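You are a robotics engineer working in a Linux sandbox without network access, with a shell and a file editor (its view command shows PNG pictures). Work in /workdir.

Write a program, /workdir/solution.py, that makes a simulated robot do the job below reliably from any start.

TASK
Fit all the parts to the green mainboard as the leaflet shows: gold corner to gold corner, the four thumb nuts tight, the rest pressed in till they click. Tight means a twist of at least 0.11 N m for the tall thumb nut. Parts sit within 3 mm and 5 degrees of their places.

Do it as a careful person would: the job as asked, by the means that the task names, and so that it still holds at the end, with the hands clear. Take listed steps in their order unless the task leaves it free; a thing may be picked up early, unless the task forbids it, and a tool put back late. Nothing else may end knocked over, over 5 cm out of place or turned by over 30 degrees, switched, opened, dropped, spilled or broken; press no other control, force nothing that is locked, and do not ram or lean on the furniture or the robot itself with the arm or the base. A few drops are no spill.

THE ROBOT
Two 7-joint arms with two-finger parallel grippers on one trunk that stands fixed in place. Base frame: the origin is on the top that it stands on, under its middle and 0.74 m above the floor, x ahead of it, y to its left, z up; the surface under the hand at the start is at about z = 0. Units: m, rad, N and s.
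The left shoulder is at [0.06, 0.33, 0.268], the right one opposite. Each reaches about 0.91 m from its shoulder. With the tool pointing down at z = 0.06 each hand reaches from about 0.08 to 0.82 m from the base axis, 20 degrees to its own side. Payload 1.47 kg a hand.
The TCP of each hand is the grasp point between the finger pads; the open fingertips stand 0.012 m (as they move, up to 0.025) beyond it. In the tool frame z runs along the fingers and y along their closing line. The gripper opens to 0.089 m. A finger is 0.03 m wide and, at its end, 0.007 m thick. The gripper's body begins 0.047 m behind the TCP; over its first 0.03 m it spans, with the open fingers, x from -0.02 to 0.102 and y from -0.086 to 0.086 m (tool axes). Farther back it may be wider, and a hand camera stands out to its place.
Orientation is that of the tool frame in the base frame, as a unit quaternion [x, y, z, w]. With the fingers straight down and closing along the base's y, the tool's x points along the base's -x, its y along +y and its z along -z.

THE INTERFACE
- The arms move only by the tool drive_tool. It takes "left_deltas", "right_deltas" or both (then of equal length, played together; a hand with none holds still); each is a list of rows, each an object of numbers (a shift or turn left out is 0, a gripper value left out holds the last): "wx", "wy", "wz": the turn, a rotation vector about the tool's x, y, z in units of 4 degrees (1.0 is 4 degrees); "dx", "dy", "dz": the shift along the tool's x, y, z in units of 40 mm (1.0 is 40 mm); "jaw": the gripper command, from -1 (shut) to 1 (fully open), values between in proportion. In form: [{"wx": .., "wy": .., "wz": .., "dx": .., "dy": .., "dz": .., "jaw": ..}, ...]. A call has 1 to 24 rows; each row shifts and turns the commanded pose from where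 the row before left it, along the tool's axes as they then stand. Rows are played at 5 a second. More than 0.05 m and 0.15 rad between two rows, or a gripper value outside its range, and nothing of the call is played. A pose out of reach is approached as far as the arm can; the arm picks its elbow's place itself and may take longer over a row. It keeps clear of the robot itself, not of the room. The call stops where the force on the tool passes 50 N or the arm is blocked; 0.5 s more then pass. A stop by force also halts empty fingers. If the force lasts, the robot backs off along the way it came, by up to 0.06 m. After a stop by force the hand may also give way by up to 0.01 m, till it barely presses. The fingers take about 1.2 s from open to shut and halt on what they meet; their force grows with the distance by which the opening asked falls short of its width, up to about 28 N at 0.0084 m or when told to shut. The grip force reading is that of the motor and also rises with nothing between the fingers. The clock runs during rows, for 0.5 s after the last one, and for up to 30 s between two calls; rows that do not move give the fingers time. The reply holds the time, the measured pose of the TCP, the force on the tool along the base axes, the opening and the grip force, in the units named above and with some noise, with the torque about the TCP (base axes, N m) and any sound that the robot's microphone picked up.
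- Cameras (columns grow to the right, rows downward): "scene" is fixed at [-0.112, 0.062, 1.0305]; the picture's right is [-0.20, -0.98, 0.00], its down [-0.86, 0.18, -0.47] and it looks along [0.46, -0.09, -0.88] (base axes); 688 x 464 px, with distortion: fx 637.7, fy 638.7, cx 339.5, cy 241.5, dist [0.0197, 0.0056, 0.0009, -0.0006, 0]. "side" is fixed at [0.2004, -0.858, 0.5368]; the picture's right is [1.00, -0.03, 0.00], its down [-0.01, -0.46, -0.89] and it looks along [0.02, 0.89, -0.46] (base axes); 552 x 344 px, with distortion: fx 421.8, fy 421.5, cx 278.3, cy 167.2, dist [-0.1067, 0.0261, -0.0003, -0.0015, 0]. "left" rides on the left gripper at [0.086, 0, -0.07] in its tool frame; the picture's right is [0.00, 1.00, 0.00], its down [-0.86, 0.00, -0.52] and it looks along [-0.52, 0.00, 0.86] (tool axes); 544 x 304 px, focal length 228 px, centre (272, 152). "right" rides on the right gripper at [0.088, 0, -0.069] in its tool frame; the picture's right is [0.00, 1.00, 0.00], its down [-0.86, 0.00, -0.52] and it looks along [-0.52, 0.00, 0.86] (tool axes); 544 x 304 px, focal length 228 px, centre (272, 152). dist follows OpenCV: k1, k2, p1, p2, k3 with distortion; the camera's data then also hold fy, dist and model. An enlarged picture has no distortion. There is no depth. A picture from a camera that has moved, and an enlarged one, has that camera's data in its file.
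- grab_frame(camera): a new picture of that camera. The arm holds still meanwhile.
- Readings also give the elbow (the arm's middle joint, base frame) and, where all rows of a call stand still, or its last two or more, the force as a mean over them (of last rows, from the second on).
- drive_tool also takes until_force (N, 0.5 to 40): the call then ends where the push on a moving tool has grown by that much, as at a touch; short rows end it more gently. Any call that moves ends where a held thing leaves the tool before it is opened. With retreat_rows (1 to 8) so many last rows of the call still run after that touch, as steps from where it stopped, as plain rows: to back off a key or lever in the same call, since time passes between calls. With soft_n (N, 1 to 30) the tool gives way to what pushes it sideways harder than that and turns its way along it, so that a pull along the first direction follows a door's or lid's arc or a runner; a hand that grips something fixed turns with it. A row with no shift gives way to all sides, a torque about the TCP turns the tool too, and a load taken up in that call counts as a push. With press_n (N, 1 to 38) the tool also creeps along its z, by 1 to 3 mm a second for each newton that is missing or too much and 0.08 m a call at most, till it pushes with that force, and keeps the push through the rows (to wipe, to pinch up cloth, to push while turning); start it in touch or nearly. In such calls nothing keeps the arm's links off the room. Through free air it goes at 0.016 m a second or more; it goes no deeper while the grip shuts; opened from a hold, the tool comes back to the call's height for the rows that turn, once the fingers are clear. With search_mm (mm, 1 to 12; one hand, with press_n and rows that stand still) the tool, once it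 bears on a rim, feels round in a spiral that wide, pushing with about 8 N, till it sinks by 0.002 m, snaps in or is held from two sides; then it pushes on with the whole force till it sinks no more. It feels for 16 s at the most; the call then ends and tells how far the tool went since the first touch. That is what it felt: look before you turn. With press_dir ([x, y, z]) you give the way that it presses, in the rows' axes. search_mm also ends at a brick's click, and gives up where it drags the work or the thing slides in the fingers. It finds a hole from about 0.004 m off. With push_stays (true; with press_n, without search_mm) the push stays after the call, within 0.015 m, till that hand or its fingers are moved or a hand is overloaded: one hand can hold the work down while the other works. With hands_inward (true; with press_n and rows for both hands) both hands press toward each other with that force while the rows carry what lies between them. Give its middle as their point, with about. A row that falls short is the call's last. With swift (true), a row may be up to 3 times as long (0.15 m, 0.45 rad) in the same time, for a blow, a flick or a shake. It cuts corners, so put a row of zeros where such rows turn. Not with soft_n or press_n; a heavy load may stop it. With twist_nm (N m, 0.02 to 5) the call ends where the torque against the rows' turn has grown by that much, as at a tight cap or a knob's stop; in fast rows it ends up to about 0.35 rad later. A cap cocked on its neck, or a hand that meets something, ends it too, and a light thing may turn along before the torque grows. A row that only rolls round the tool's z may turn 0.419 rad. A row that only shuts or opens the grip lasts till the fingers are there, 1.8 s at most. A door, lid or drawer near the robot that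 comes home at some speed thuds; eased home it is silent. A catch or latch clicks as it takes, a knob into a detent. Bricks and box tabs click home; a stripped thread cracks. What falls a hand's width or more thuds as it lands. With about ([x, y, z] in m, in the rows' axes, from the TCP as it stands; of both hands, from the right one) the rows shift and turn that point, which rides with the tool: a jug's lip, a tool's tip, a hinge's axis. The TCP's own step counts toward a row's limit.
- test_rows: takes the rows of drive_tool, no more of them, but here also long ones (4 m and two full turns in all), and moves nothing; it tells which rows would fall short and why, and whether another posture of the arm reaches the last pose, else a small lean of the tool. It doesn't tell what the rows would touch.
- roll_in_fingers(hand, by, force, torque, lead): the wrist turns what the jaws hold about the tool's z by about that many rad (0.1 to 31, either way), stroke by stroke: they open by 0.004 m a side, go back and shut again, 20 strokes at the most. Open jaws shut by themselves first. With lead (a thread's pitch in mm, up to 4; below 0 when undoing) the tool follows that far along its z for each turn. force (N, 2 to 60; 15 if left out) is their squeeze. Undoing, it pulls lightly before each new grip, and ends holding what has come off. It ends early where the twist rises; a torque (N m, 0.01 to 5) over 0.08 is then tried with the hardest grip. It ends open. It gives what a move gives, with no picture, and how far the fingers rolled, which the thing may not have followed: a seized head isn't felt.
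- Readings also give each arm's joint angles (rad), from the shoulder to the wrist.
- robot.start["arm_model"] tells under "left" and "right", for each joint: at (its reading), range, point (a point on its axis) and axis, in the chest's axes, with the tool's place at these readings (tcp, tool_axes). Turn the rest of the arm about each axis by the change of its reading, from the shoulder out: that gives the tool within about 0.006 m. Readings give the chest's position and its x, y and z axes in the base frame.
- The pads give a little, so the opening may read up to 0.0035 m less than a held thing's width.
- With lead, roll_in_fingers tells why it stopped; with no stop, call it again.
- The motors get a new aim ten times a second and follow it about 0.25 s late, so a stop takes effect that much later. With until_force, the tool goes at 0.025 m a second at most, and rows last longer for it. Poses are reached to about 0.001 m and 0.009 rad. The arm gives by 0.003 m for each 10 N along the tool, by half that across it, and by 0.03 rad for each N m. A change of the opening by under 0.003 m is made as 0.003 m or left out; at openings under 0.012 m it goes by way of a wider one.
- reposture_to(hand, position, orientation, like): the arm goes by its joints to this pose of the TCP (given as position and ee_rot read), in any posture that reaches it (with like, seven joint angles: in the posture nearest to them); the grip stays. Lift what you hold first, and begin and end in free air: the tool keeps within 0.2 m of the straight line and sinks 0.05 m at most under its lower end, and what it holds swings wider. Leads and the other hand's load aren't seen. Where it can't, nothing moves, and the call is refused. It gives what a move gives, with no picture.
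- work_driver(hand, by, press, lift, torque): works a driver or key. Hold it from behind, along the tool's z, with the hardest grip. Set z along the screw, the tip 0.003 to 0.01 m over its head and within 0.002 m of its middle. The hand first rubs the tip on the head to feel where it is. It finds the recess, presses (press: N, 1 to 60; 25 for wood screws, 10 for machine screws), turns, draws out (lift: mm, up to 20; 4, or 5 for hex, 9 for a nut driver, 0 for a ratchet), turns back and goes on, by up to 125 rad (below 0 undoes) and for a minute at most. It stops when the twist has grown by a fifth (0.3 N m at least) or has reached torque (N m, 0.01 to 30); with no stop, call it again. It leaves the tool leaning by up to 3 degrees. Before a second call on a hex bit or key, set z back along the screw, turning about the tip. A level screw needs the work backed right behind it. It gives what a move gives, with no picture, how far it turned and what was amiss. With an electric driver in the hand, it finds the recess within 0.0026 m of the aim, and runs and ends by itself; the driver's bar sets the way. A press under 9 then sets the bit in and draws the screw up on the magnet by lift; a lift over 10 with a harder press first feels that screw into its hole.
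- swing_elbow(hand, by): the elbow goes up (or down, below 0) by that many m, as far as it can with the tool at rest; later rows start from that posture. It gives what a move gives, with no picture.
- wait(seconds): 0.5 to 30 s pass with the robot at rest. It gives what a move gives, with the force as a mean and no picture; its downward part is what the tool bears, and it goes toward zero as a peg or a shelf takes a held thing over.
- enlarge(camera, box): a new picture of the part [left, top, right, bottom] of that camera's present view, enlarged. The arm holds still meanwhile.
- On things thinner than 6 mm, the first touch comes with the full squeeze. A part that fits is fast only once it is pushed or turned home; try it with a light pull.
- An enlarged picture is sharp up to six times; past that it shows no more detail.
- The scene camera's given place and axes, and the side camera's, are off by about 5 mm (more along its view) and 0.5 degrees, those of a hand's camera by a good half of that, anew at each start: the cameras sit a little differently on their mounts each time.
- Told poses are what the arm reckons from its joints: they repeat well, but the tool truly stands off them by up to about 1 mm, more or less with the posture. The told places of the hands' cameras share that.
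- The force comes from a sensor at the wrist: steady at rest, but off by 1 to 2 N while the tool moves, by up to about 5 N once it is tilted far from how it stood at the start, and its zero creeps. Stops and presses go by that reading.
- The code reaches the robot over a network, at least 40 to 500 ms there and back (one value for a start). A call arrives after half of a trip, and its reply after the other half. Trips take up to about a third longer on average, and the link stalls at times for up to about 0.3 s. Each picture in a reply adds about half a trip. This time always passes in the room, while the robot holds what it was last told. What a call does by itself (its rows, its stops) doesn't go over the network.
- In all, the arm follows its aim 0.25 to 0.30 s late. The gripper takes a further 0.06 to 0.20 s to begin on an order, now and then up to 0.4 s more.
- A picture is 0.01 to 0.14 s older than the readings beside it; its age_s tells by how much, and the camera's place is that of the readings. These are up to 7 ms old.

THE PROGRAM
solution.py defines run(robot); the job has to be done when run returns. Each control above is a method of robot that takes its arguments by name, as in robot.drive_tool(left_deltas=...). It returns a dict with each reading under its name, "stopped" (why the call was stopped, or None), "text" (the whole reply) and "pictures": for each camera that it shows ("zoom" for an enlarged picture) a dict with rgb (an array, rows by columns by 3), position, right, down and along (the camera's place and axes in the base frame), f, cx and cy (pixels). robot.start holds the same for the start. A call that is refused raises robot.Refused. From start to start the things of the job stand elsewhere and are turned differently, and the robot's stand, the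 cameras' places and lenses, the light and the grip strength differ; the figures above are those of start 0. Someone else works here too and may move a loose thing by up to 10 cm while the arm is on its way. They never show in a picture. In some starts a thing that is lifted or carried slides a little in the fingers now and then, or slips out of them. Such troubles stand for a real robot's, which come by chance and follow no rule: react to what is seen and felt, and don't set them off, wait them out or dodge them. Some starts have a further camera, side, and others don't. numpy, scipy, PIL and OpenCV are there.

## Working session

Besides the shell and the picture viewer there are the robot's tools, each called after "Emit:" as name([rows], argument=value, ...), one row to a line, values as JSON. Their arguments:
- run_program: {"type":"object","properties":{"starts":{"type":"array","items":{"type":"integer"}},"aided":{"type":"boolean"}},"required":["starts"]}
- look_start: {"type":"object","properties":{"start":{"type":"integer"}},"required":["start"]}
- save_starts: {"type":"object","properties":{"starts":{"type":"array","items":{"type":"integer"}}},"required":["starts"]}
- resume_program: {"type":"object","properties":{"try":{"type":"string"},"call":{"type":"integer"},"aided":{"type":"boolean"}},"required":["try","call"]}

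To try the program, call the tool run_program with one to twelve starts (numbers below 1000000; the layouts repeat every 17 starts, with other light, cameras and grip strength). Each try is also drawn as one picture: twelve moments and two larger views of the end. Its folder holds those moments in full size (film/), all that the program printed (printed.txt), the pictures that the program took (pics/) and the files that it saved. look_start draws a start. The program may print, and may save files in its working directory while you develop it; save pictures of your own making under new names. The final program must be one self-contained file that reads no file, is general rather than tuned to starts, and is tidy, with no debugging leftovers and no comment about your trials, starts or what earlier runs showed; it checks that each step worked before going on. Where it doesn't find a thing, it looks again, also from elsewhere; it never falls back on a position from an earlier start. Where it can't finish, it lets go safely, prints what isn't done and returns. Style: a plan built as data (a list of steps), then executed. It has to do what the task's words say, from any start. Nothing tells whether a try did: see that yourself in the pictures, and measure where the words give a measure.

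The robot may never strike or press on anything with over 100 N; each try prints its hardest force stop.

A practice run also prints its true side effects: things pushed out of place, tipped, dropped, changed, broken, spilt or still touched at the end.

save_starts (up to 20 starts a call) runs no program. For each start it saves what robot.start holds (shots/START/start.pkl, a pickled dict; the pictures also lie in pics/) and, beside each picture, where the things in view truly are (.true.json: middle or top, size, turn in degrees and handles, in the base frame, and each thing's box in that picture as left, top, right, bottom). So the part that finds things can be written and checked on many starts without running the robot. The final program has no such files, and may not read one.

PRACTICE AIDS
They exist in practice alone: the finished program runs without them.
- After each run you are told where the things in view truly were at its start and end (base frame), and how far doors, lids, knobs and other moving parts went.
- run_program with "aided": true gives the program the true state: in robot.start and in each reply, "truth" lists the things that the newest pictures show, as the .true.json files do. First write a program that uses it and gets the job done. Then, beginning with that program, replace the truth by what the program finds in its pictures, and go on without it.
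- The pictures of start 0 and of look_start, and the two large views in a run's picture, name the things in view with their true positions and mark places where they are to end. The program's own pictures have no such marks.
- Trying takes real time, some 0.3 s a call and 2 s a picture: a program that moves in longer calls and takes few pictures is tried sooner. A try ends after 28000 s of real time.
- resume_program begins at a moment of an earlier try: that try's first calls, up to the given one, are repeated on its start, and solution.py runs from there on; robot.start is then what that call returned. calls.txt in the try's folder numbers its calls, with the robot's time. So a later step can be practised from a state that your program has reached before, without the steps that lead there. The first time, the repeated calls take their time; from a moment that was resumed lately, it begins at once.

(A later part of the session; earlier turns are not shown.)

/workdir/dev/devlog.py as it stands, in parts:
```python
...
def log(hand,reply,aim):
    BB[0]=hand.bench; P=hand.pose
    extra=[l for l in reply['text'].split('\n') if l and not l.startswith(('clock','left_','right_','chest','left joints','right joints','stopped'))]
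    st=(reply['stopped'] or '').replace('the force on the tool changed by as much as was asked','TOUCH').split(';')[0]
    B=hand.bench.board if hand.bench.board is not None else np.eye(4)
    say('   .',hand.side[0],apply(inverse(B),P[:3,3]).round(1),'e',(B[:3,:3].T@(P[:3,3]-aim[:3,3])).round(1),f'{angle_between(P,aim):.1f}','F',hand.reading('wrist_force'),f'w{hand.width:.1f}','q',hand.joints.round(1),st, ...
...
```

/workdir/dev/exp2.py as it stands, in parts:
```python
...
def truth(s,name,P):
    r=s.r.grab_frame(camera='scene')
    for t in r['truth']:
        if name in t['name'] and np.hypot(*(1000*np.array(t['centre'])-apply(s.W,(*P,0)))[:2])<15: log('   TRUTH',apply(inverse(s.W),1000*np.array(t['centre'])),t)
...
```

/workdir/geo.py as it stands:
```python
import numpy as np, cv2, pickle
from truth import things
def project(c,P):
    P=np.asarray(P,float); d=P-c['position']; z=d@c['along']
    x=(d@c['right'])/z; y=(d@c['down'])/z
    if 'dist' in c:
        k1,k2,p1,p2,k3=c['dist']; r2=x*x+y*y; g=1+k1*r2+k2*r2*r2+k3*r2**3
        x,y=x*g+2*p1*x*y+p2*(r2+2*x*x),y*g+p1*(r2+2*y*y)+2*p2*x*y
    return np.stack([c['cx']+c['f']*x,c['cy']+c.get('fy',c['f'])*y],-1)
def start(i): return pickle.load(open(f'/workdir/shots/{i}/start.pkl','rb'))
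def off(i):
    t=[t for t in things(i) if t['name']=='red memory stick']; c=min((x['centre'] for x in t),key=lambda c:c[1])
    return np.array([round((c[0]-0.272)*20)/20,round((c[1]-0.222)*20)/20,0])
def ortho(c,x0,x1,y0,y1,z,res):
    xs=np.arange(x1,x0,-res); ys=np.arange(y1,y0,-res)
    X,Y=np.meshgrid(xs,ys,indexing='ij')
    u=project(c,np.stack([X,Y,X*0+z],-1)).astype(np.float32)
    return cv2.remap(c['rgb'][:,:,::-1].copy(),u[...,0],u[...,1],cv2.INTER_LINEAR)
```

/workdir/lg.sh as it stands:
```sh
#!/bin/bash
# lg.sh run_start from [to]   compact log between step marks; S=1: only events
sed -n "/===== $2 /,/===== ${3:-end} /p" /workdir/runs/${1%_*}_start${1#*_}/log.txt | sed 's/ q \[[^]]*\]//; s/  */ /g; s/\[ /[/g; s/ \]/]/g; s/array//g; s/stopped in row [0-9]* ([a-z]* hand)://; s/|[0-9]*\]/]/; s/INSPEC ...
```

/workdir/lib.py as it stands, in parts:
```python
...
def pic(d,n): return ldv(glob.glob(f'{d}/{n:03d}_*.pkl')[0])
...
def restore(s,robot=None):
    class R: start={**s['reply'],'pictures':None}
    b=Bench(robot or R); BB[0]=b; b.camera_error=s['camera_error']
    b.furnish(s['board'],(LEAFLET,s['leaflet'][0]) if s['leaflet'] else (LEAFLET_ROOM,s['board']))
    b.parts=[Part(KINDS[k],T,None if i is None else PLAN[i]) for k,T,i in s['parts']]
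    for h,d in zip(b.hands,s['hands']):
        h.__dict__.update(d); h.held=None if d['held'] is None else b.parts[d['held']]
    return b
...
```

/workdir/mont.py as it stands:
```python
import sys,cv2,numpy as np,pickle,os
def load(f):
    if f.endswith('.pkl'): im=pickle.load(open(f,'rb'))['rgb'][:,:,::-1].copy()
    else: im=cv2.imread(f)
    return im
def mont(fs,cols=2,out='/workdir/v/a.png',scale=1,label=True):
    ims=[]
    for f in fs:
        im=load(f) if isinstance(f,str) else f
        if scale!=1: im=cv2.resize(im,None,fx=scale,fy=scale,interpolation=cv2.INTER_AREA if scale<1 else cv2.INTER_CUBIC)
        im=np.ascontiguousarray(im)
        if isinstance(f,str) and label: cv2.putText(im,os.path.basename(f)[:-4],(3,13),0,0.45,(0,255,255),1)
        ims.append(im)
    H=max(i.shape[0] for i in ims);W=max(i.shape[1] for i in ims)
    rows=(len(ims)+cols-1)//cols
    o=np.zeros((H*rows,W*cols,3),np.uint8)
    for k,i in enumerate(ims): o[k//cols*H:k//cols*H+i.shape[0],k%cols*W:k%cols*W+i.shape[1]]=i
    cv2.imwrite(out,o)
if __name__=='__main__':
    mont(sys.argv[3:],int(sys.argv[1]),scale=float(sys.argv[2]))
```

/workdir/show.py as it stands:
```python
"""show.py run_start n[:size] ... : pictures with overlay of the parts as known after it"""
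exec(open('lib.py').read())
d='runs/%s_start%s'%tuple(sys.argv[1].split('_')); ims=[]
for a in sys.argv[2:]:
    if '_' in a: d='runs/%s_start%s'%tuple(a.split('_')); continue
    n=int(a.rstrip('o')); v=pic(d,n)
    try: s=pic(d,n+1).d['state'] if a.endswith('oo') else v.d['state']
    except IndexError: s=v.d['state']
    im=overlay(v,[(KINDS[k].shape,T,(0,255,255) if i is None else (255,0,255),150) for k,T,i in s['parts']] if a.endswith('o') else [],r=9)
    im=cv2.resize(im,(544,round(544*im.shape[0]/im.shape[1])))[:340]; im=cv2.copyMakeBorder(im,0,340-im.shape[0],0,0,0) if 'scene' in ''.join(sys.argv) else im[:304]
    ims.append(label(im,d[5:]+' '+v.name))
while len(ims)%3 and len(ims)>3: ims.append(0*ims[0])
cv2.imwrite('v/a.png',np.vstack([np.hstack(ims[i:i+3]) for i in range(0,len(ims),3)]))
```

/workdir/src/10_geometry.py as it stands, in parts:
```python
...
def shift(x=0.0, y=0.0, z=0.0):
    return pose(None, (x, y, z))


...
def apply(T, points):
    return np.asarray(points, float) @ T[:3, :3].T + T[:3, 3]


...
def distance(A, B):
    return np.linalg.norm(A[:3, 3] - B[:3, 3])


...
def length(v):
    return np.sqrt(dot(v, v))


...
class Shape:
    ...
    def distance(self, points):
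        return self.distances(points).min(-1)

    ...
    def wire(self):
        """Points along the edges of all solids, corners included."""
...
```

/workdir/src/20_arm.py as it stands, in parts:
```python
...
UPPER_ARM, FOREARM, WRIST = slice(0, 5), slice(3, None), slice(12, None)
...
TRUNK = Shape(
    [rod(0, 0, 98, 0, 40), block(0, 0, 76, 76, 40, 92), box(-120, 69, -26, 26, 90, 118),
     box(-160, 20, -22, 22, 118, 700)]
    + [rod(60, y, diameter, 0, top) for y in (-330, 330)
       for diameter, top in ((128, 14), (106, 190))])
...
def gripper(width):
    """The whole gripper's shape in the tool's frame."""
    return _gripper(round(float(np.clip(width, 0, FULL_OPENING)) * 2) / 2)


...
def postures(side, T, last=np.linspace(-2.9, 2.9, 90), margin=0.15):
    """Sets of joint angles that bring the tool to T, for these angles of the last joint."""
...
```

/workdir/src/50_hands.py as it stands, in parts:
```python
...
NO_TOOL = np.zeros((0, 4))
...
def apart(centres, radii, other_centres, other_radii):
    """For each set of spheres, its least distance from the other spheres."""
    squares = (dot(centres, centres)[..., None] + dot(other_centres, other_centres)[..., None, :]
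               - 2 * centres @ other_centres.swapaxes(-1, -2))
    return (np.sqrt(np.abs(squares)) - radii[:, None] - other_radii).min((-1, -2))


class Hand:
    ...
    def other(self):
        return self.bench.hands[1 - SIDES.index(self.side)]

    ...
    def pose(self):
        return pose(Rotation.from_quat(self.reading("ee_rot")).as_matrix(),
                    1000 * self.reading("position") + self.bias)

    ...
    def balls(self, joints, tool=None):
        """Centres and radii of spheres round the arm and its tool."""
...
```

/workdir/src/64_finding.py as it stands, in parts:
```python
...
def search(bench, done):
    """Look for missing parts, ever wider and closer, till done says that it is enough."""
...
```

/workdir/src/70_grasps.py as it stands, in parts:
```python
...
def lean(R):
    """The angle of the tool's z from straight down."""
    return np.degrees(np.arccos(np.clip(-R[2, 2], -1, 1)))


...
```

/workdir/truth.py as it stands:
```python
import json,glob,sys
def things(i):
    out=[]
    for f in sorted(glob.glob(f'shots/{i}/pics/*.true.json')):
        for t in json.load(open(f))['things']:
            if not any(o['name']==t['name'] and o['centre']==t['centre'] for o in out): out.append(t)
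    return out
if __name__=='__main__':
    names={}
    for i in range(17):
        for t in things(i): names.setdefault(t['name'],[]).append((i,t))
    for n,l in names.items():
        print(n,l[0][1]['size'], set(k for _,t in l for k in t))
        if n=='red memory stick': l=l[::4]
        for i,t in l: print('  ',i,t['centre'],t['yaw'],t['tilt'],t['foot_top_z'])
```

```bash
cd /workdir; S=1 W=170 ./lg.sh 021_59 7 8 | grep -v SIGHT | head -24; S=1 W=170 ./lg.sh 021_54 7 8 | grep -v SIGHT | head -50
```

```text
[1312] ===== 7 clock 1312.4 pic 120 call 389
[1321] PIN thumb nut -> 0.55 [287.1 -173.7 7.4] r[119.1 -8.1 133.1]
[1321] PICK left c6.5 ['Site', 'Sharing'] tilt 36/120 11.0 [23.0, 21.0] [3.3 -0 16.8]
[1341] CONFIRM 0.44 [0.45 0.97 1] [-0.26 0.65 -0.27]
[1344]  l [266.6 -175.6 62.8] F [-1.1 -0.5 0.5] w22.4 left hand out of reach, approached as far as the arm can: row 6 (row 6: the arm would meet the robot's body; short b
[1348] SETBACK the fingers did not get round the thumb nut 123
[1361] PIN thumb nut -> 0.52 [288 -173.1 3.7] r[112.3 -5.5 137.5]
[1361] PICK right c8.1 ['Site', 'Sharing'] tilt 56/135 11.0 [23.0, 21.0] [7.7 -0 19.6]
[1372] CONFIRM 0.57 [0.57 0.99 1] [0.4 0.15 -0.05]
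[1375]  r [265.4 -172.5 42.4] F [0.7 0.3 -1.7] w23.2 right hand out of reach, approached as far as the arm can: row 9 (row 9: the arm would meet the robot's body; short b
[1379] SETBACK the fingers did not get round the thumb nut 126
[1390] PIN thumb nut -> 0.59 [287.3 -173.4 4.2] r[98.9 19.2 119.9]
[1390] PICK right c7.9 ['Site', 'Sharing'] tilt 57/135 11.0 [23.0, 21.0] [6.67 3.85 19.6]
[1400] CONFIRM 0.53 [0.53 0.99 1] [0.76 0.01 0.01]
[1403]  r [264.2 -173.4 41.6] F [0.8 0.5 -1.8] w23.2 right hand out of reach, approached as far as the arm can: row 10 (row 10: the arm would meet the robot's body; short
[1408] SETBACK the fingers did not get round the thumb nut 129
[1417] PIN thumb nut -> 0.55 [287.3 -173.1 4.4] r[110.2 -4.7 137.7]
[1417] PICK right c8.4 ['Site', 'Sharing'] tilt 15/75 11.0 [23.0, 21.0] [-0 0 2.8]
[1432] CONFIRM 0.57 [0.57 0.99 1] [1.41 0.59 -0.06]
[1434]  r [293.8 -157.8 63.3] F [0.2 0.3 -0.8] w23.2 right hand out of reach, approached as far as the arm can: row 6 (row 6: the arm would meet the robot's body; short b
[1438] SETBACK the fingers did not get round the thumb nut 132
[1446] ===== 7 clock 1446.4 pic 132 call 448
[1451] PIN thumb nut -> 0.52 [287.4 -174 5.6] r[106.3 14.4 123.4]
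[1451] PICK left c7.1 ['Site', 'Sharing'] tilt 54/135 11.0 [23.0, 21.0] [6.38 1.71 16.8]
[1425] ===== 7 clock 1425.1 pic 129 call 454
[1436] PIN thumb nut -> 0.39 [112.2 4.9 44.7] r[68.8 -50.4 61.7]
[1436] PICK left c7.4 ['Site', 'Sharing'] tilt 17/90 42.0 [54.0, 52.0] [7 -15 21]
[1465] OFF GOAL [-0.16 -0 0.16 0 0 -0 -0]
[1465] CONFIRM 0.24 [0.27 0.84 0.71] [1.03 1.51 0.03]
[1465] SETBACK the thumb nut is no longer as it was seen 132
[1482] PIN thumb nut -> 0.38 [114.6 4 39.8] r[73.2 -52.9 57]
[1487] PIN thumb nut -> 0.25 [108.9 4.6 38.7] r[78.5 -53.9 61.2]
[1487] SETBACK the fingers cannot get at the thumb nut 136
[1522] PIN thumb nut -> 0.35 [114.8 4.3 40.4] r[66.9 -64.6 68.5]
[1528] PIN thumb nut -> 0.26 [119.3 -36.6 35.2] r[-36.6 -42.4 -84.3]
[1528] PICK left c2.8 ['Site', 'Site'] tilt 36/15 20.0 [32.0, 29.0] [11.59 3.11 32.2]
[1546] CONFIRM 0.28 [0.28 0.97 0.68] [0.44 0.59 -0.03]
[1556] SETBACK the fingers did not get round the thumb nut 140
[1575] PIN thumb nut -> 0.37 [113.6 3.9 46.5] r[58.7 -83.5 85.6]
[1579] PIN thumb nut -> 0.27 [115 4.6 50.6] r[64.4 -84.6 75.5]
[1579] PICK left c8.5 ['Site', 'Sharing'] tilt 15/90 42.0 [54.0, 52.0] [0 -16 21]
[1601] CONFIRM 0.62 [0.69 0.8 0.69] [0.29 -1 -0.13]
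[1612] SETBACK the fingers did not get round the thumb nut 144
[1617] ===== 7 clock 1617.2 pic 144 call 523
[1627] PIN thumb nut -> 0.41 [112.8 2.6 38.5] r[60.5 -55.8 72.4]
[1627] PICK left c12.2 ['Site'] tilt 4/75 20.0 [32.0] [-2 0 40.6]
[1660] CONFIRM 0.40 [0.46 0.77 0.64] [-0.03 -0.92 0.21]
[1671] SETBACK the fingers did not get round the thumb nut 147
[1693] PIN thumb nut -> 0.32 [113.9 2.9 54.2] r[88.1 -62.5 50.3]
[1698] OFF GOAL [-0.15 -0 0.15 -0 -0 0 0]
[1698] PIN thumb nut -> 0.28 [113.4 2.9 51.8] r[78.1 -72 63.1]
[1698] PICK left c10.7 ['Site', 'Sharing'] tilt 10/90 42.0 [54.0, 52.0] [0 16 21]
[1729] CONFIRM 0.41 [0.46 0.79 0.59] [0.2 1.55 0.07]
[1740] SETBACK the fingers did not get round the thumb nut 152
[1758] PIN thumb nut -> 0.49 [113.8 3.2 45] r[51.2 -85 92.5]
[1758] PICK right c11.3 ['Site'] tilt 5/90 42.0 [54.0] [-4 1 21]
[1784] CONFIRM 0.33 [0.38 0.77 0.63] [0.87 0.44 -0.07]
[1795] SETBACK the fingers did not get round the thumb nut 155
[1812] PIN thumb nut -> 0.39 [115.8 2.7 38.6] r[66 -60.2 65.2]
[1812] PICK right c15.5 ['Site'] tilt 24/90 42.0 [54.0] [7 -11 21]
[1839] CONFIRM 0.52 [0.56 0.88 0.42] [0.7 1.58 0.03]
[1849]  r [116.3 -13.8 112.1] F [-0.8 0.6 -0.7] w0.0  the held thing left the tool 
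[1849] SETBACK the thumb nut slipped out of the fingers 158
[1853] ===== 8 clock 1852.8 pic 158 call 596
```

```bash
cd /workdir; S=1 W=150 ./lg.sh 021_54 4 7 | grep -E "=====|SIGHT|PIN|PICK|SETBACK|CONFIRM" | head -60; grep -E "SIGHT thumb" runs/021_start54/log.txt | head -12; python - <<'E'
exec(open('lib.py').read())
import truth
for i in (3,8):
    print(i,[(t['name'][:12],np.round(t.get('middle',t.get('top')),3).tolist()) for t in truth.things(i) if 'nut' in t['name']])
E
```

```text
[416] ===== 4 clock 415.6 pic 69 call 217
[426] PIN thumb nut -> 0.22 [12.3 56.2 60.9] r[-169.4 53.3 10.3]
[431] PIN thumb nut -> 0.22 [9.8 56.3 61] r[-113.1 138.1 5.3]
[431] SETBACK the thumb nut is not where it was seen 72
[440] SIGHT thumb nut 0.49 [7.4 59.2 27.9] r[3.3 14 92.4]
[446] PIN thumb nut -> 0.30 [11 56.5 60.2] r[-168.6 58 6.9]
[454] PIN thumb nut -> 0.26 [10.5 56.2 60.1] r[-165.8 64.6 5.9]
[454] PICK left c4.6 ['Site', 'Sharing'] tilt 4/180 11.0 [23.0, 21.0] [0.78 0.78 16.8]
[462] CONFIRM 0.36 [0.41 0.78 0.77] [0.36 -0.02 0.1]
[472] SETBACK the fingers did not get round the thumb nut 77
[484] PIN thumb nut -> 0.33 [10.1 58.5 4.8] r[-0.3 -2.6 94.1]
[490] PIN thumb nut -> 0.31 [38.8 58.2 13.8] r[1.4 -59.3 -3]
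[490] PICK right c6.7 ['Site', 'Site'] tilt 29/30 20.0 [32.0, 29.0] [10 -0 32.2]
[506] CONFIRM 0.26 [0.32 0.65 0.9] [-0.39 0.4 -0.19]
[516] SETBACK the fingers did not get round the thumb nut 81
[529] SIGHT thumb nut 0.45 [79.9 -33.5 34.2] r[-116.4 -3.1 -131.5]
[541] PIN thumb nut -> 0.57 [189.4 -157.8 5.2] r[9.4 -85.7 -51.9]
[541] PIN thumb nut -> 0.58 [146.4 -135.2 9.2] r[33.2 -86.3 47.1]
[541] PICK left c5.2 ['Site', 'Sharing'] tilt 10/75 11.0 [23.0, 21.0] [0 0 5.6]
[548] CONFIRM 0.65 [0.66 0.99 1] [-0.01 -0.01 0.03]
[799] ===== 5 clock 799.0 pic 97 call 317
[832] PIN thumb nut -> 0.49 [67.3 -179.8 3.2] r[-2.4 -83.8 -41.8]
[832] PICK right c9.4 ['Site', 'Sharing'] tilt 36/90 42.0 [54.0, 52.0] [13 -6 21]
[853] CONFIRM 0.36 [0.36 0.99 0.99] [-0.08 0.2 -0.01]
[870] SETBACK the thumb nut has shifted in the fingers 102
[1129] ===== 6 clock 1129.3 pic 114 call 391
[1155] PIN thumb nut -> 0.56 [145.9 -134.8 9.6] r[32 -90 51.4]
[1155] PICK left c9.0 ['Site', 'Sharing'] tilt 46/135 11.0 [18.0, 21.0] [6.67 -3.85 25.2]
[1172] CONFIRM 0.68 [0.68 0.99 1] [-0.25 0.38 0.03]
[1425] ===== 7 clock 1425.1 pic 129 call 454
[60|32] SIGHT thumb nut 0.51 [ 188.  -160.8    6.3] r[-16.6 -82.3 -21.2]
[60|34] SIGHT thumb nut 0.45 [  68.5 -174.     5.7] r[-17.2 -80.3 -17.2]
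[60|36] SIGHT thumb nut 0.42 [ 147.6 -136.3    7.7] r[ 33.4 -83.2  41.1]
[60|37] SIGHT thumb nut 0.32 [295.1 113.4  18.4] r[119.1  -5.1 133.3]
[95|38] SIGHT thumb nut 0.34 [ 148.1 -134.7    9.1] r[126.9  -1.8 125.7]
[102|39] SIGHT thumb nut 0.28 [-255.4 -121.5    4.6] r[ 16.2 -77.4  17.3]
[107|40] SIGHT thumb nut 0.23 [-202.5 -178.9    5.1] r[ 74.3 -52.9  89.4]
[116|41] SIGHT thumb nut 0.36 [321.3 -23.8   7.3] r[110.  -21.  117.6]
[118|42] SIGHT thumb nut 0.21 [  61.8 -176.7    3.7] r[ 58.8 -59.3  75.2]
[129|43] SIGHT thumb nut 0.29 [ 105.6 -169.5    3. ] r[-59.3 -52.5 -69. ]
[129|45] SIGHT thumb nut 0.40 [13.6 45.  28.1] r[ 10.8   0.3 142.4]
[440|70] SIGHT thumb nut 0.49 [ 7.4 59.2 27.9] r[ 3.3 14.  92.4]Traceback (most recent call last):
  File "<stdin>", line 4, in <module>
    return _wrapfunc(a, 'round', decimals=decimals, out=out)
    return _wrapit(obj, method, *args, **kwds)
    result = getattr(arr, method)(*args, **kwds)
TypeError: unsupported operand type(s) for *: 'NoneType' and 'float'
```

```bash
cd /workdir; grep -h "robot's body" runs/0*/log.txt | sed 's/  */ /g' | cut -c1-330 | head -14; grep -l "robot's body" runs/0*/log.txt; cat dev/devlog.py
```

```text
[298|56] . r [ 258.6 -163.5 74.6] e [-12.5 -4.9 41.5] 0.2 F [-0.1 -0.2 -0.1] w87.7 q [ 1.2 -0.1 0.1 2.8 2.8 -0.7 -0.1] right hand out of reach, approached as far as the arm can: row 4 (row 4: the arm would meet the robot's body; short by 0.004 m and 0.0 rad)
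[1424|156] . l [342.4 -77. 43.6] e [-0.8 4.6 12.2] 0.2 F [0.3 0.2 0.4] w18.4 q [ 1. 0.8 0.4 1.4 0.1 1. -1.9] left hand out of reach, approached as far as the arm can: row 12 (row 12: the arm would meet the robot's body; short by 0.004 m and 0.0 rad)
[1344|127] . l [ 266.6 -175.6 62.8] e [-21.5 -0.1 30.3] 0.1 F [-1.1 -0.5 0.5] w22.4 q [ 0.4 0.9 1. 2.1 -1.8 0.4 -2.1] left hand out of reach, approached as far as the arm can: row 6 (row 6: the arm would meet the robot's body; short by 0.004 m and 0.0 rad)
[1375|132] . r [ 265.4 -172.5 42.4] e [-19.3 0.6 13.4] 0.2 F [ 0.7 0.3 -1.7] w23.2 q [-0.3 0.7 1.3 2.7 -0.7 1.6 -2.7] right hand out of reach, approached as far as the arm can: row 9 (row 9: the arm would meet the robot's body; short by 0.003 m and 0.0 rad)
[1403|136] . r [ 264.2 -173.4 41.6] e [-19.7 0.7 12.4] 0.3 F [ 0.8 0.5 -1.8] w23.2 q [-0.2 0.7 1.3 2.7 -0.7 1.6 -2.6] right hand out of reach, approached as far as the arm can: row 10 (row 10: the arm would meet the robot's body; short by 0.004 m and 0.0 rad)
[1434|143] . r [ 293.8 -157.8 63.3] e [ 2.7 8.2 34.4] 0.1 F [ 0.2 0.3 -0.8] w23.2 q [ 1.7 0.6 -1.9 2.9 -2.4 -0.9 0.9] right hand out of reach, approached as far as the arm can: row 6 (row 6: the arm would meet the robot's body; short by 0.004 m and 0.0 rad)
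[1468|147] . l [ 269. -169.2 39.9] e [-13.7 2.1 10.2] 0.3 F [-1.5 -0.5 1.1] w22.4 q [ 1.4 0.5 0. 2.1 2.6 0.4 -2.7] left hand out of reach, approached as far as the arm can: row 11 (row 11: the arm would meet the robot's body; short by 0.004 m and 0.0 rad)
[1505|153] . l [ 273. -167.6 51.5] e [-14.1 3.5 18.7] 0.2 F [-1.4 0.1 0.8] w22.4 q [ 0.2 1.2 1.2 2. -1.9 0.4 0.9] left hand out of reach, approached as far as the arm can: row 9 (row 9: the arm would meet the robot's body; short by 0.004 m and 0.0 rad)
[1546|158] . l [ 273.7 -165. 37.3] e [-8.8 3. 6.4] 0.2 F [-1.9 -0.2 1.1] w22.4 q [ 1.3 0.6 0.1 2. 2.3 0.5 -2.5] left hand out of reach, approached as far as the arm can: row 13 (row 13: the arm would meet the robot's body; short by 0.004 m and 0.0 rad)
[1580|162] . l [ 296.1 -158.6 38.1] e [0.6 3.2 7.4] 0.4 F [-0.8 1.4 -0.2] w22.4 q [1.1 1.1 0.4 1. 0. 1.4 2.7] left hand out of reach, approached as far as the arm can: row 13 (row 13: the arm would meet the robot's body; short by 0.003 m and 0.0 rad)
[1292|137] . l [331.7 -67.1 64.9] e [-13.4 1.2 30.2] 0.1 F [ 0.1 -0.1 0.5] w31.9 q [ 0.5 0.8 0.8 1.9 -0.9 0.4 -0.6] left hand out of reach, approached as far as the arm can: row 7 (row 7: the arm would meet the robot's body; short by 0.004 m and 0.0 rad)
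runs/021_start51/log.txt
runs/021_start57/log.txt
runs/021_start59/log.txt
runs/021_start63/log.txt
import pickle,time,os,traceback
cv2.setNumThreads(1)
np.set_printoptions(precision=2,suppress=True,linewidth=220)
LOGS=[None]; BB=[None]; NN=[0]
def say(*a):
    if LOGS[0] is None: LOGS[0]=open(os.environ.get('LOGF','log.txt'),'w')
    c=BB[0].reply.get('clock',0) if BB[0] else 0
    print(f'[{c:.0f}|{time.process_time():.0f}]',*a,file=LOGS[0]); LOGS[0].flush()
def bf(T):
    B=BB[0].board if BB[0] and BB[0].board is not None else np.eye(4)
    M=inverse(B)@T; return f'{M[:3,3].round(1)} r{np.degrees(rotvec(M[:3,:3])).round(1)}'
def log(hand,reply,aim):
    BB[0]=hand.bench; P=hand.pose
    extra=[l for l in reply['text'].split('\n') if l and not l.startswith(('clock','left_','right_','chest','left joints','right joints','stopped'))]
    st=(reply['stopped'] or '').replace('the force on the tool changed by as much as was asked','TOUCH').split(';')[0]
    B=hand.bench.board if hand.bench.board is not None else np.eye(4)
    say('   .',hand.side[0],apply(inverse(B),P[:3,3]).round(1),'e',(B[:3,:3].T@(P[:3,3]-aim[:3,3])).round(1),f'{angle_between(P,aim):.1f}','F',hand.reading('wrist_force'),f'w{hand.width:.1f}','q',hand.joints.round(1),st,'|'.join(extra))
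def keep(tag,obj):
    NN[0]+=1; pickle.dump(obj,open(f'{NN[0]:03d}_{tag}.pkl','wb'))
DUMP=[True]
def dump(v,hand):
    b=BB[0]
    if b is None or not DUMP[0]: return
    v.n=NN[0]+1
    keep(hand.side if hand else 'scene',dict(jpg=cv2.imencode('.png',v.rgb,[cv2.IMWRITE_PNG_COMPRESSION,1])[1],T=v.T,f=v.f,c=v.c,screens=[(s.solids,T) for s,T in v.screens],state=state(b),truth=b.reply.get('truth')))
def state(b):
    return dict(board=b.board,leaflet=[T for s,T in b.fixtures if s is LEAFLET],parts=[(KINDS.index(p.kind),p.pose,None if p.step is None else [s is p.step for s in PLAN].index(True)) for p in b.parts],
        hands=[dict(bias=h.bias,camera_error=h.camera_error,aim=h.aim,hold=h.hold,span=h.span,held=b.parts.index(h.held) if h.held else None) for h in b.hands],camera_error=b.camera_error,
        fast=[p.fast for p in b.parts],traces=b.traces,reply={k:v for k,v in b.reply.items() if k not in('pictures','truth','arm_model')})
GO_ON=False; CALLS=[0]
def mark(b,tag):
    say('=====',tag,'clock',b.reply['clock'],'pic',NN[0],'call',CALLS[0])
    if DUMP[0]: pickle.dump((state(b),{k:{**c,'rgb':np.zeros_like(c['rgb'])[...,:1]} for k,c in b.cameras.items()}),open(f'state_{tag}.pk','wb'))
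```

```bash
cd /workdir; cat > /tmp/t.py <<'E'
exec(open('lib.py').read())
import re,glob
for f in sorted(glob.glob('runs/021_start*/log.txt')):
    L=open(f).read().splitlines(); d=os.path.dirname(f)
    for i,l in enumerate(L):
        if "robot's body" in l:
            n=next(int(x.split()[-1]) for x in L[i:] if 'SETBACK' in x)
            v=pic(d,n); b=restore(v.d['state']); side=l.split(' . ')[1][0]; h=b.hands['lr'.index(side)]
            p=np.array(re.search(r'\. [lr] \[([^\]]*)\]',l)[1].split(),float)
            T=h.pose.copy(); T[:3,3]=apply(b.board,p); w=float(re.search(r' w([\d.]+)',l)[1])
            q=postures(h.side,shift(*-h.bias)@T); q=q[np.abs(q-h.joints).sum(1).argmin()]
            c,r=h.balls(q,NO_TOOL); oc,orr=h.other.balls(h.other.joints)
            g=gripper(w); W=apply(T,g.wire); dd=TRUNK.distance(W); k=dd.argmin()
            col=np.array([60,np.sign(T[1,3])*330]); rad=np.hypot(*(W[:,:2]-col).T)
            print(d[-2:],side,'w',w,'tcp',T[:3,3].round(),'lean',round(lean(T)),'trunk gap',dd.min().round(1),'at tool',g.wire[k].round(),'z',W[k,2].round(),'| arm-trunk',(TRUNK.distance(c)-r)[3:].min().round(),'arm-other',apart(c,r,oc,orr).round(),'grip-other',(length(W[:,None]-oc)-orr).min().round(),'grip-own',(length(W[:,None]-c[:10])-r[:10]).min().round(),'wrist-own',apart(c[WRIST],r[WRIST],c[UPPER_ARM],r[UPPER_ARM]).round(), 'tcp-col',np.hypot(*(T[:2,3]-col)).round())
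E
python /tmp/t.py; grep -h REFUSED runs/021*/log.txt | cut -c1-200 | head -20; head -30 runs/021_start59/calls.txt | cut -c1-200
```

```text
51 r w 87.7 tcp [ 158. -249.   75.] lean 19 trunk gap 20.4 at tool [ 14.  94. -43.] z 110.0 | arm-trunk 56.0 arm-other 257.0 grip-other 365.0 grip-own 31.0 wrist-own 42.0 tcp-col 127.0
57 l w 18.4 tcp [ 193. -283.   44.] lean 19 trunk gap 8.4 at tool [108. -15. -65.] z 141.0 | arm-trunk 106.0 arm-other 71.0 grip-other 52.0 grip-own 185.0 wrist-own 314.0 tcp-col 141.0
59 l w 22.4 tcp [ 144. -258.   63.] lean 36 trunk gap 25.6 at tool [-16. -18.  25.] z 51.0 | arm-trunk 101.0 arm-other 38.0 grip-other 33.0 grip-own 187.0 wrist-own 230.0 tcp-col 110.0
59 r w 23.2 tcp [ 147. -257.   42.] lean 56 trunk gap 25.9 at tool [-4. 18. 25.] z 24.0 | arm-trunk 57.0 arm-other 230.0 grip-other 320.0 grip-own 42.0 wrist-own 71.0 tcp-col 113.0
59 r w 23.2 tcp [ 146. -256.   42.] lean 57 trunk gap 25.8 at tool [-1. 18. 25.] z 26.0 | arm-trunk 47.0 arm-other 225.0 grip-other 318.0 grip-own 42.0 wrist-own 73.0 tcp-col 114.0
59 r w 23.2 tcp [ 162. -286.   63.] lean 14 trunk gap 7.7 at tool [-14. -62. -31.] z 108.0 | arm-trunk 66.0 arm-other 335.0 grip-other 412.0 grip-own 29.0 wrist-own 39.0 tcp-col 111.0
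59 l w 22.4 tcp [ 150. -261.   40.] lean 54 trunk gap 25.2 at tool [-1. 18. 25.] z 25.0 | arm-trunk 14.0 arm-other 72.0 grip-other 58.0 grip-own 188.0 wrist-own 268.0 tcp-col 114.0
59 l w 22.4 tcp [ 152. -265.   51.] lean 39 trunk gap 27.6 at tool [16. 18. 25.] z 44.0 | arm-trunk 104.0 arm-other 89.0 grip-other 53.0 grip-own 188.0 wrist-own 231.0 tcp-col 113.0
59 l w 22.4 tcp [ 155. -266.   37.] lean 55 trunk gap 24.4 at tool [-7. 18. 25.] z 21.0 | arm-trunk 33.0 arm-other 76.0 grip-other 58.0 grip-own 189.0 wrist-own 266.0 tcp-col 114.0
59 l w 22.4 tcp [ 161. -288.   38.] lean 27 trunk gap 12.9 at tool [-14. -61. -31.] z 92.0 | arm-trunk 83.0 arm-other 54.0 grip-other 69.0 grip-own 174.0 wrist-own 325.0 tcp-col 109.0
63 l w 31.9 tcp [ 203. -274.   65.] lean 24 trunk gap 8.9 at tool [108.  15. -65.] z 152.0 | arm-trunk 108.0 arm-other 47.0 grip-other 29.0 grip-own 188.0 wrist-own 261.0 tcp-col 153.0
[314|58] REFUSED right 2 [1.3, -0.583, -0.12, 2.806, 1.3, 0.271, -0.599] [1.28, -0.223, 0.031, 2.853, 2.827, -0.741, -0.078] other [-0.042, -0.616, -0.173, 2.143, -0.103, 1.606, 0.162]
[316|58] REFUSED right 1 [1.276, -0.407, -0.024, 2.843, 2.028, -0.23, -0.291] [1.28, -0.223, 0.031, 2.853, 2.827, -0.741, -0.078] other [-0.042, -0.616, -0.173, 2.143, -0.103, 1.606, 0.162]
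[318|58] REFUSED right 0 [1.269, -0.319, 0.017, 2.855, 2.423, -0.476, -0.178] [1.28, -0.223, 0.031, 2.853, 2.827, -0.741, -0.078] other [-0.042, -0.616, -0.173, 2.143, -0.103, 1.606, 0.162]
[365|63] REFUSED right 2 [0.869, -0.37, 0.314, 2.716, 2.185, -0.08, -0.339] [0.908, -0.224, 0.342, 2.839, 2.902, -0.723, -0.183] other [-0.042, -0.616, -0.173, 2.143, -0.103, 1.606, 0.162]
[366|63] REFUSED right 1 [0.92, -0.304, 0.309, 2.793, 2.513, -0.396, -0.223] [0.908, -0.224, 0.342, 2.839, 2.902, -0.723, -0.183] other [-0.042, -0.616, -0.173, 2.143, -0.103, 1.606, 0.162]
[367|63] REFUSED right 0 [0.956, -0.264, 0.305, 2.824, 2.683, -0.56, -0.157] [0.908, -0.224, 0.342, 2.839, 2.902, -0.723, -0.183] other [-0.042, -0.616, -0.173, 2.143, -0.103, 1.606, 0.162]
[395|65] REFUSED right 2 [1.679, -0.759, -0.812, 2.843, 2.621, -0.995, -1.85] [1.404, -0.387, -0.546, 2.604, 1.426, -0.008, -0.575] other [-0.042, -0.616, -0.173, 2.143, -0.103, 1.606, 0.162]
[397|65] REFUSED right 1 [1.543, -0.564, -0.682, 2.717, 2.033, -0.501, -1.222] [1.404, -0.387, -0.546, 2.604, 1.426, -0.008, -0.575] other [-0.042, -0.616, -0.173, 2.143, -0.103, 1.606, 0.162]
[399|65] REFUSED right 2 [1.374, -0.377, -0.52, 2.599, 1.454, 0.005, -0.597] [1.129, -0.015, -0.28, 2.365, 0.231, 0.979, 0.699] other [-0.042, -0.616, -0.173, 2.143, -0.103, 1.606, 0.162]
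[700|87] REFUSED right 2 [0.496, -0.225, 0.197, 2.679, -1.897, -0.117, 2.016] [0.371, -0.298, 0.162, 2.634, -1.019, 0.291, 1.837] other [-0.042, -0.614, -0.176, 2.142, -0.101, 1.604, 0.162]
[1269|116] REFUSED left 2 [0.129, 0.447, 1.319, 2.361, -1.019, 0.935, -2.866] [0.23, 0.015, 0.894, 1.996, -0.479, 0.284, -0.574] other [-1.025, -0.564, -0.063, 2.056, -0.033, 1.651, 0.052]
[1273|116] REFUSED left 2 [0.206, 0.016, 0.916, 1.997, -0.471, 0.283, -0.586] [0.694, -0.249, 0.211, 2.428, 0.97, 0.795, 1.922] other [-1.023, -0.564, -0.065, 2.056, -0.033, 1.651, 0.054]
[3069|282] REFUSED right 2 [-0.424, -0.606, 0.257, 1.674, -2.663, -1.431, 1.082] [0.343, -0.713, 0.109, 2.243, -1.512, -0.34, -0.681] other [0.374, 0.138, 0.274, 2.304, -0.058, 0.709, -0.876]
[3460|323] REFUSED right 2 [1.356, -0.911, -0.182, 1.906, 2.201, -1.335, -2.075] [0.773, -0.901, -0.07, 2.449, 1.603, -0.275, -1.099] other [0.293, 0.3, 0.389, 2.044, 0.85, 0.991, 1.208]
[434|95] REFUSED right 2 [0.607, -0.394, 0.258, 2.803, -1.798, -0.012, -0.639] [0.433, -0.507, 0.198, 2.794, -0.907, 0.432, -0.003] other [-0.04, -0.611, -0.18, 2.138, -0.099, 1.607, 0.157]
[674|100] REFUSED left 2 [1.281, -0.504, -0.195, 2.728, -0.131, 0.911, -0.951] [1.141, -1.391, -0.039, 2.231, -0.015, 1.926, -1.182] other [0.915, 0.559, 0.124, 1.375, 0.155, 1.693, 0.431]
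[678|100] REFUSED left 1 [1.19, -0.948, -0.106, 2.482, -0.061, 1.415, -1.077] [1.141, -1.391, -0.039, 2.231, -0.015, 1.926, -1.182] other [0.913, 0.559, 0.124, 1.372, 0.155, 1.693, 0.431]
[1224|123] REFUSED right 2 [0.164, -0.454, 0.068, 1.597, 2.538, -1.346, -2.128] [0.067, -0.549, 0.049, 2.094, 1.696, -0.035, -0.311] other [0.873, -0.145, -0.021, 2.389, 1.129, 0.497, -1.665]
[1859|169] REFUSED right 2 [-0.897, -0.572, -0.148, 2.059, -0.08, 1.649, 0.105] [-0.466, -1.227, -0.047, 1.94, -0.347, 1.507, 1.659] other [-0.309, -0.6, -0.002, 2.143, 0.002, 1.595, 0.038]
[4341|761] REFUSED right 2 [0.363, -0.351, -0.002, 1.035, 2.379, -1.527, -2.386] [0.296, -0.505, 0.337, 1.951, 1.415, -0.286, 0.061] other [-0.044, -0.616, -0.173, 2.143, -0.101, 1.606, 0.157]
1 1.5 s drive_tool
2 3.0 s drive_tool
3 7.0 s reposture_to
4 11.2 s reposture_to
5 11.6 s enlarge
6 16.1 s reposture_to
7 16.5 s enlarge
8 20.9 s reposture_to
9 21.4 s enlarge
10 27.4 s reposture_to
11 27.8 s enlarge
12 32.0 s reposture_to
13 32.4 s enlarge
14 35.0 s reposture_to
15 35.4 s enlarge
16 38.0 s reposture_to
17 41.3 s reposture_to
18 41.7 s enlarge
19 46.4 s reposture_to
20 46.7 s enlarge
21 49.4 s reposture_to
22 49.8 s enlarge
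23 54.0 s reposture_to
24 54.4 s enlarge
25 56.9 s reposture_to
26 57.3 s enlarge
27 60.2 s reposture_to
28 62.2 s enlarge
29 63.0 s enlarge
30 63.7 s enlarge
```

```bash
cd /workdir; cat lib.py | head -60; cat truth.py; S=1 W=150 ./lg.sh 021_53 0 1 | head -8; cat t_plan.py
```

```text
import glob,pickle,os,sys,time
os.environ.setdefault('OMP_NUM_THREADS','1'); os.environ.setdefault('OPENBLAS_NUM_THREADS','1')
os.environ.setdefault('LOGF','/workdir/v/log.txt')
_fs=sorted(glob.glob('/workdir/src/*.py'))
for _f in _fs[:2]+['/workdir/dev/devlog.py']+_fs[2:]: exec(compile(open(_f).read(),_f,'exec'))
cv2.setNumThreads(1)
from mont import mont
import geo,truth
DUMP[0]=False
WB=np.array([[0,1,0],[-1,0,0],[0,0,1.]])
def boardof(st): return pose(WB,geo.off(st%17)*1000+[320,60,0])
def overlay(v,items,gamma=0.75,r=10):
    im=np.ascontiguousarray((255*(v.rgb[:,:,::-1]/255)**gamma).astype(np.uint8))
    for it in items:
        sh,T=it[:2]; col=it[2] if len(it)>2 else (0,0,255)
        pp,t,w=sh.outline(apply(inverse(T),v.eye),it[3] if len(it)>3 else 500)
        for p in v.project(apply(T,pp)):
            if np.abs(p).max()<2000: cv2.circle(im,(int(p[0]*16),int(p[1]*16)),r,col,-1,cv2.LINE_AA,4)
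    return im
def crop(v,P,size,out=150):
    s=v.scale(P); k=out/(size*s); c=v.project(P)
    M=np.array([[k,0,out/2-k*c[0]],[0,k,out/2-k*c[1]]]); rgb=cv2.warpAffine(cv2.GaussianBlur(v.rgb,(0,0),max(.3/k,.1)),M,(out,out),flags=cv2.INTER_CUBIC)
    cc=M@np.r_[v.c,1]; return View(rgb,v.T,v.f*k,*cc)
def label(im,t,y=11): cv2.putText(im,t,(1,y),0,.4,(0,255,255)); return im
def ldv(f):
    d=pickle.load(open(f,'rb')); v=View(d['rgb'] if 'rgb' in d else cv2.imdecode(d['jpg'],1),d['T'],d['f'],*d['c']); v.d=d; v.name=os.path.basename(f)[:-4]
    if 'screens' in d: v.screens=[(Shape(s),T) for s,T in d['screens']]
    else: v.screens=[(fingers(w) if d['tool'] is not None and distance(P,d['tool'])<1 else gripper(w),P) for w,P in d['hands']]
    return v
def data(st,pat,run='01[12]'): return [ldv(f) for f in sorted(glob.glob(f'/workdir/runs/{run}_start{st}/*_{pat}.pkl'))]
def pic(d,n): return ldv(glob.glob(f'{d}/{n:03d}_*.pkl')[0])
def tiles_of(st):
    hs,B,C=pickle.load(open('/workdir/cal.pkl','rb'))[st]; vs=data(st,'whole')+data(st,'tile')
    for v in vs: v.T=C@v.T
    return B,vs
def restore(s,robot=None):
    class R: start={**s['reply'],'pictures':None}
    b=Bench(robot or R); BB[0]=b; b.camera_error=s['camera_error']
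    b.furnish(s['board'],(LEAFLET,s['leaflet'][0]) if s['leaflet'] else (LEAFLET_ROOM,s['board']))
    b.parts=[Part(KINDS[k],T,None if i is None else PLAN[i]) for k,T,i in s['parts']]
    for h,d in zip(b.hands,s['hands']):
        h.__dict__.update(d); h.held=None if d['held'] is None else b.parts[d['held']]
    return b
TN={'processor':'new processor','memory stick':'red memory stick','thumb nut':'tall thumb nut'}
import json,glob,sys
def things(i):
    out=[]
    for f in sorted(glob.glob(f'shots/{i}/pics/*.true.json')):
        for t in json.load(open(f))['things']:
            if not any(o['name']==t['name'] and o['centre']==t['centre'] for o in out): out.append(t)
    return out
if __name__=='__main__':
    names={}
    for i in range(17):
        for t in things(i): names.setdefault(t['name'],[]).append((i,t))
    for n,l in names.items():
        print(n,l[0][1]['size'], set(k for _,t in l for k in t))
        if n=='red memory stick': l=l[::4]
        for i,t in l: print('  ',i,t['centre'],t['yaw'],t['tilt'],t['foot_top_z'])
[58] ===== 0 clock 57.7 pic 20 call 41
[96] PIN processor -> 0.36 [-101.4 -91.7 30.1] r[-125.1 125.2 9.9]
[103] PIN processor -> 0.55 [-101.7 -91.2 28.2] r[125.9 -126.3 -3.2]
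[103] SETBACK the fingers cannot get at the processor 23
[121] PIN processor -> 0.69 [-102.3 -90.8 27.7] r[125.7 -125.6 2.6]
[121] SETBACK the fingers cannot get at the processor 25
[136] PIN processor -> 0.52 [-101.9 -90.8 28.8] r[126.3 -126.2 0.7]
[136] SETBACK the fingers cannot get at the processor 27
"""dry planning on captured end states"""
exec(open('lib.py').read())
def one(d):
    s=pickle.load(open(glob.glob(d+'/*_end.pkl')[0],'rb')); b=restore(s); out=[]
    for step in PLAN:
        t=time.time(); c=b.loose(step.kind)
        if not c: continue
        if len(sys.argv)>2 and not step.kind.name.startswith(tuple(sys.argv[2:])): c[0].step=step; c[0].pose=seats(b,step)[0]; continue
        g=plan_pick(b,c,step,0); p=g.sites[0].parts[0] if g else c[0]
        m=f'{int(d.split("start")[1])%17:2} {step.kind.name[:6]} {time.time()-t:.1f}s '
        if g:
            ho=isinstance(g.sites[-1],Sharing); m+="MOVE "*(len(g.sites)==1)+"SKEW "*int(g.approach.askew)+f'c{g.cost:.1f} {g.hand.side[0]} {"HO" if ho else "  "} tilt{lean(p.pose[:3,:3]@g.G[:3,:3]):.0f}/{lean(g.G):.0f} w{g.span:.0f}/{g.openings[0]:.0f} tip{apply(g.G,[0,0,tip(g.span)]).round(0)}'
            if ho:
                h=g.hand; h.held,h.hold,h.span=p,inverse(g.G),g.span; t=time.time(); k=plan_taking(h,step); h.held=None
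                m+=f' -> c{k.cost:.1f} {lean(k.G):.0f} w{k.span:.0f} tip{apply(k.G,[0,0,tip(k.span)]).round(0)} {time.time()-t:.1f}s' if k else ' NO TAKER'
        else: m+='NONE '+bf(p.pose)+str(p.centre.round())
        out.append(m); p.step=step; p.pose=seats(b,step)[0]
    return out
if __name__=='__main__':
    from multiprocessing import Pool
    for r in Pool(2).map(one,sorted(glob.glob(sys.argv[1])),1): print('\n'.join(r))
```

```bash
cd /workdir; grep -E "SIGHT|SETBACK" runs/021_start53/log.txt | head -24 | cut -c1-100; python show.py 021_53 22 24 24o 25 25o 26; python - <<'E'
import truth
for i in (2,8):
    for t in truth.things(i):
        if 'nut' in t['name'] or 'proc' in t['name']: print(i,t['name'],t['centre'],t['yaw'],t['tilt'])
E
grep -i -E "moved|someone|proc" runs/021_start53/printed.txt | sort | uniq -c | head; ls runs/021_start53 | grep -v -E "pkl|pk$"
```

```text
[58|7] SIGHT copper heat sink 0.76 [197.5 -54.8  12.3] r[  -5.3    2.6 -179.5]
[58|8] SIGHT graphics card 0.58 [-242.8   49.4   11.8] r[ 0.1 -0.9 -0.1]
[58|9] SIGHT memory stick 0.54 [-162.8  -47.7   12. ] r[ 1.3  0.2 -0.3]
[58|10] SIGHT memory stick 0.54 [-218.7  -47.6   11.9] r[ 1.4  0.  -0.5]
[58|11] SIGHT memory stick 0.58 [-246.4  -48.2   12. ] r[-1.  -0.4  0.4]
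[58|12] SIGHT memory stick 0.53 [-190.7  -47.7   11.9] r[ 1.3 -0.  -0.3]
[58|13] SIGHT network card 0.52 [-312.8  153.7    2.3] r[80.6 22.2 19.6]
[58|14] SIGHT blue heat sink 0.62 [269.3 122.2  20.3] r[-92.4 -51.3 -89.1]
[58|15] SIGHT licence key 0.58 [261.9  85.1  11.9] r[   1.4    1.2 -179.7]
[58|16] SIGHT boot module 0.69 [174.2  85.2  12. ] r[ -2.2  -1.5 179.4]
[58|18] SIGHT security module 0.70 [251.   70.9  17. ] r[91.4  7.1  8.7]
[58|20] SIGHT processor 0.48 [-140.8 -108.4   12.1] r[12.2  2.8 92.4]
[58|25] SIGHT beeper 0.78 [303.7  84.6  12.1] r[ -0.3   1.3 110.2]
[58|28] SIGHT narrow heat sink 0.68 [195.8  25.6  12.2] r[ -9.7  -0.8 177.8]
[58|30] SIGHT thumb nut 0.53 [324.6 -59.9  21. ] r[ -8.5 -90.4 -14.2]
[58|32] SIGHT thumb nut 0.46 [ 168.2 -184.5    0.4] r[-13.   -3.5 133.4]
[58|34] SIGHT thumb nut 0.44 [ 194.9 -152.1    5.7] r[101.9 -21.4 116. ]
[58|36] SIGHT thumb nut 0.43 [294.2  -4.6  17. ] r[102.6 -17.7 121. ]
[103|46] SETBACK the fingers cannot get at the processor 23
[121|49] SETBACK the fingers cannot get at the processor 25
[136|52] SETBACK the fingers cannot get at the processor 27
[151|56] SETBACK the fingers cannot get at the processor 29
[165|59] SETBACK the fingers cannot get at the processor 31
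[176|63] SETBACK the fingers cannot get at the processor 33
2 new processor [0.19, 0.349, 0.024] -90.0 0
2 tall thumb nut [0.097, -0.117, 0.009] -67.0 81
2 tall thumb nut [0.258, -0.253, 0.02] 160.0 90
2 tall thumb nut [0.215, -0.245, 0.02] 165.0 90
2 tall thumb nut [0.112, -0.155, 0.009] 63.0 81
8 new processor [0.24, 0.299, 0.024] -90.0 0
8 tall thumb nut [0.146, -0.3, 0.009] 86.0 81
8 tall thumb nut [0.139, -0.054, 0.009] 41.0 81
8 tall thumb nut [0.241, -0.294, 0.02] -136.0 90
8 tall thumb nut [0.164, -0.006, 0.009] 165.0 81
      8 setback: the fingers cannot get at the processor
calls.txt
film
film.png
log.txt
pics
printed.txt
solution.py
```

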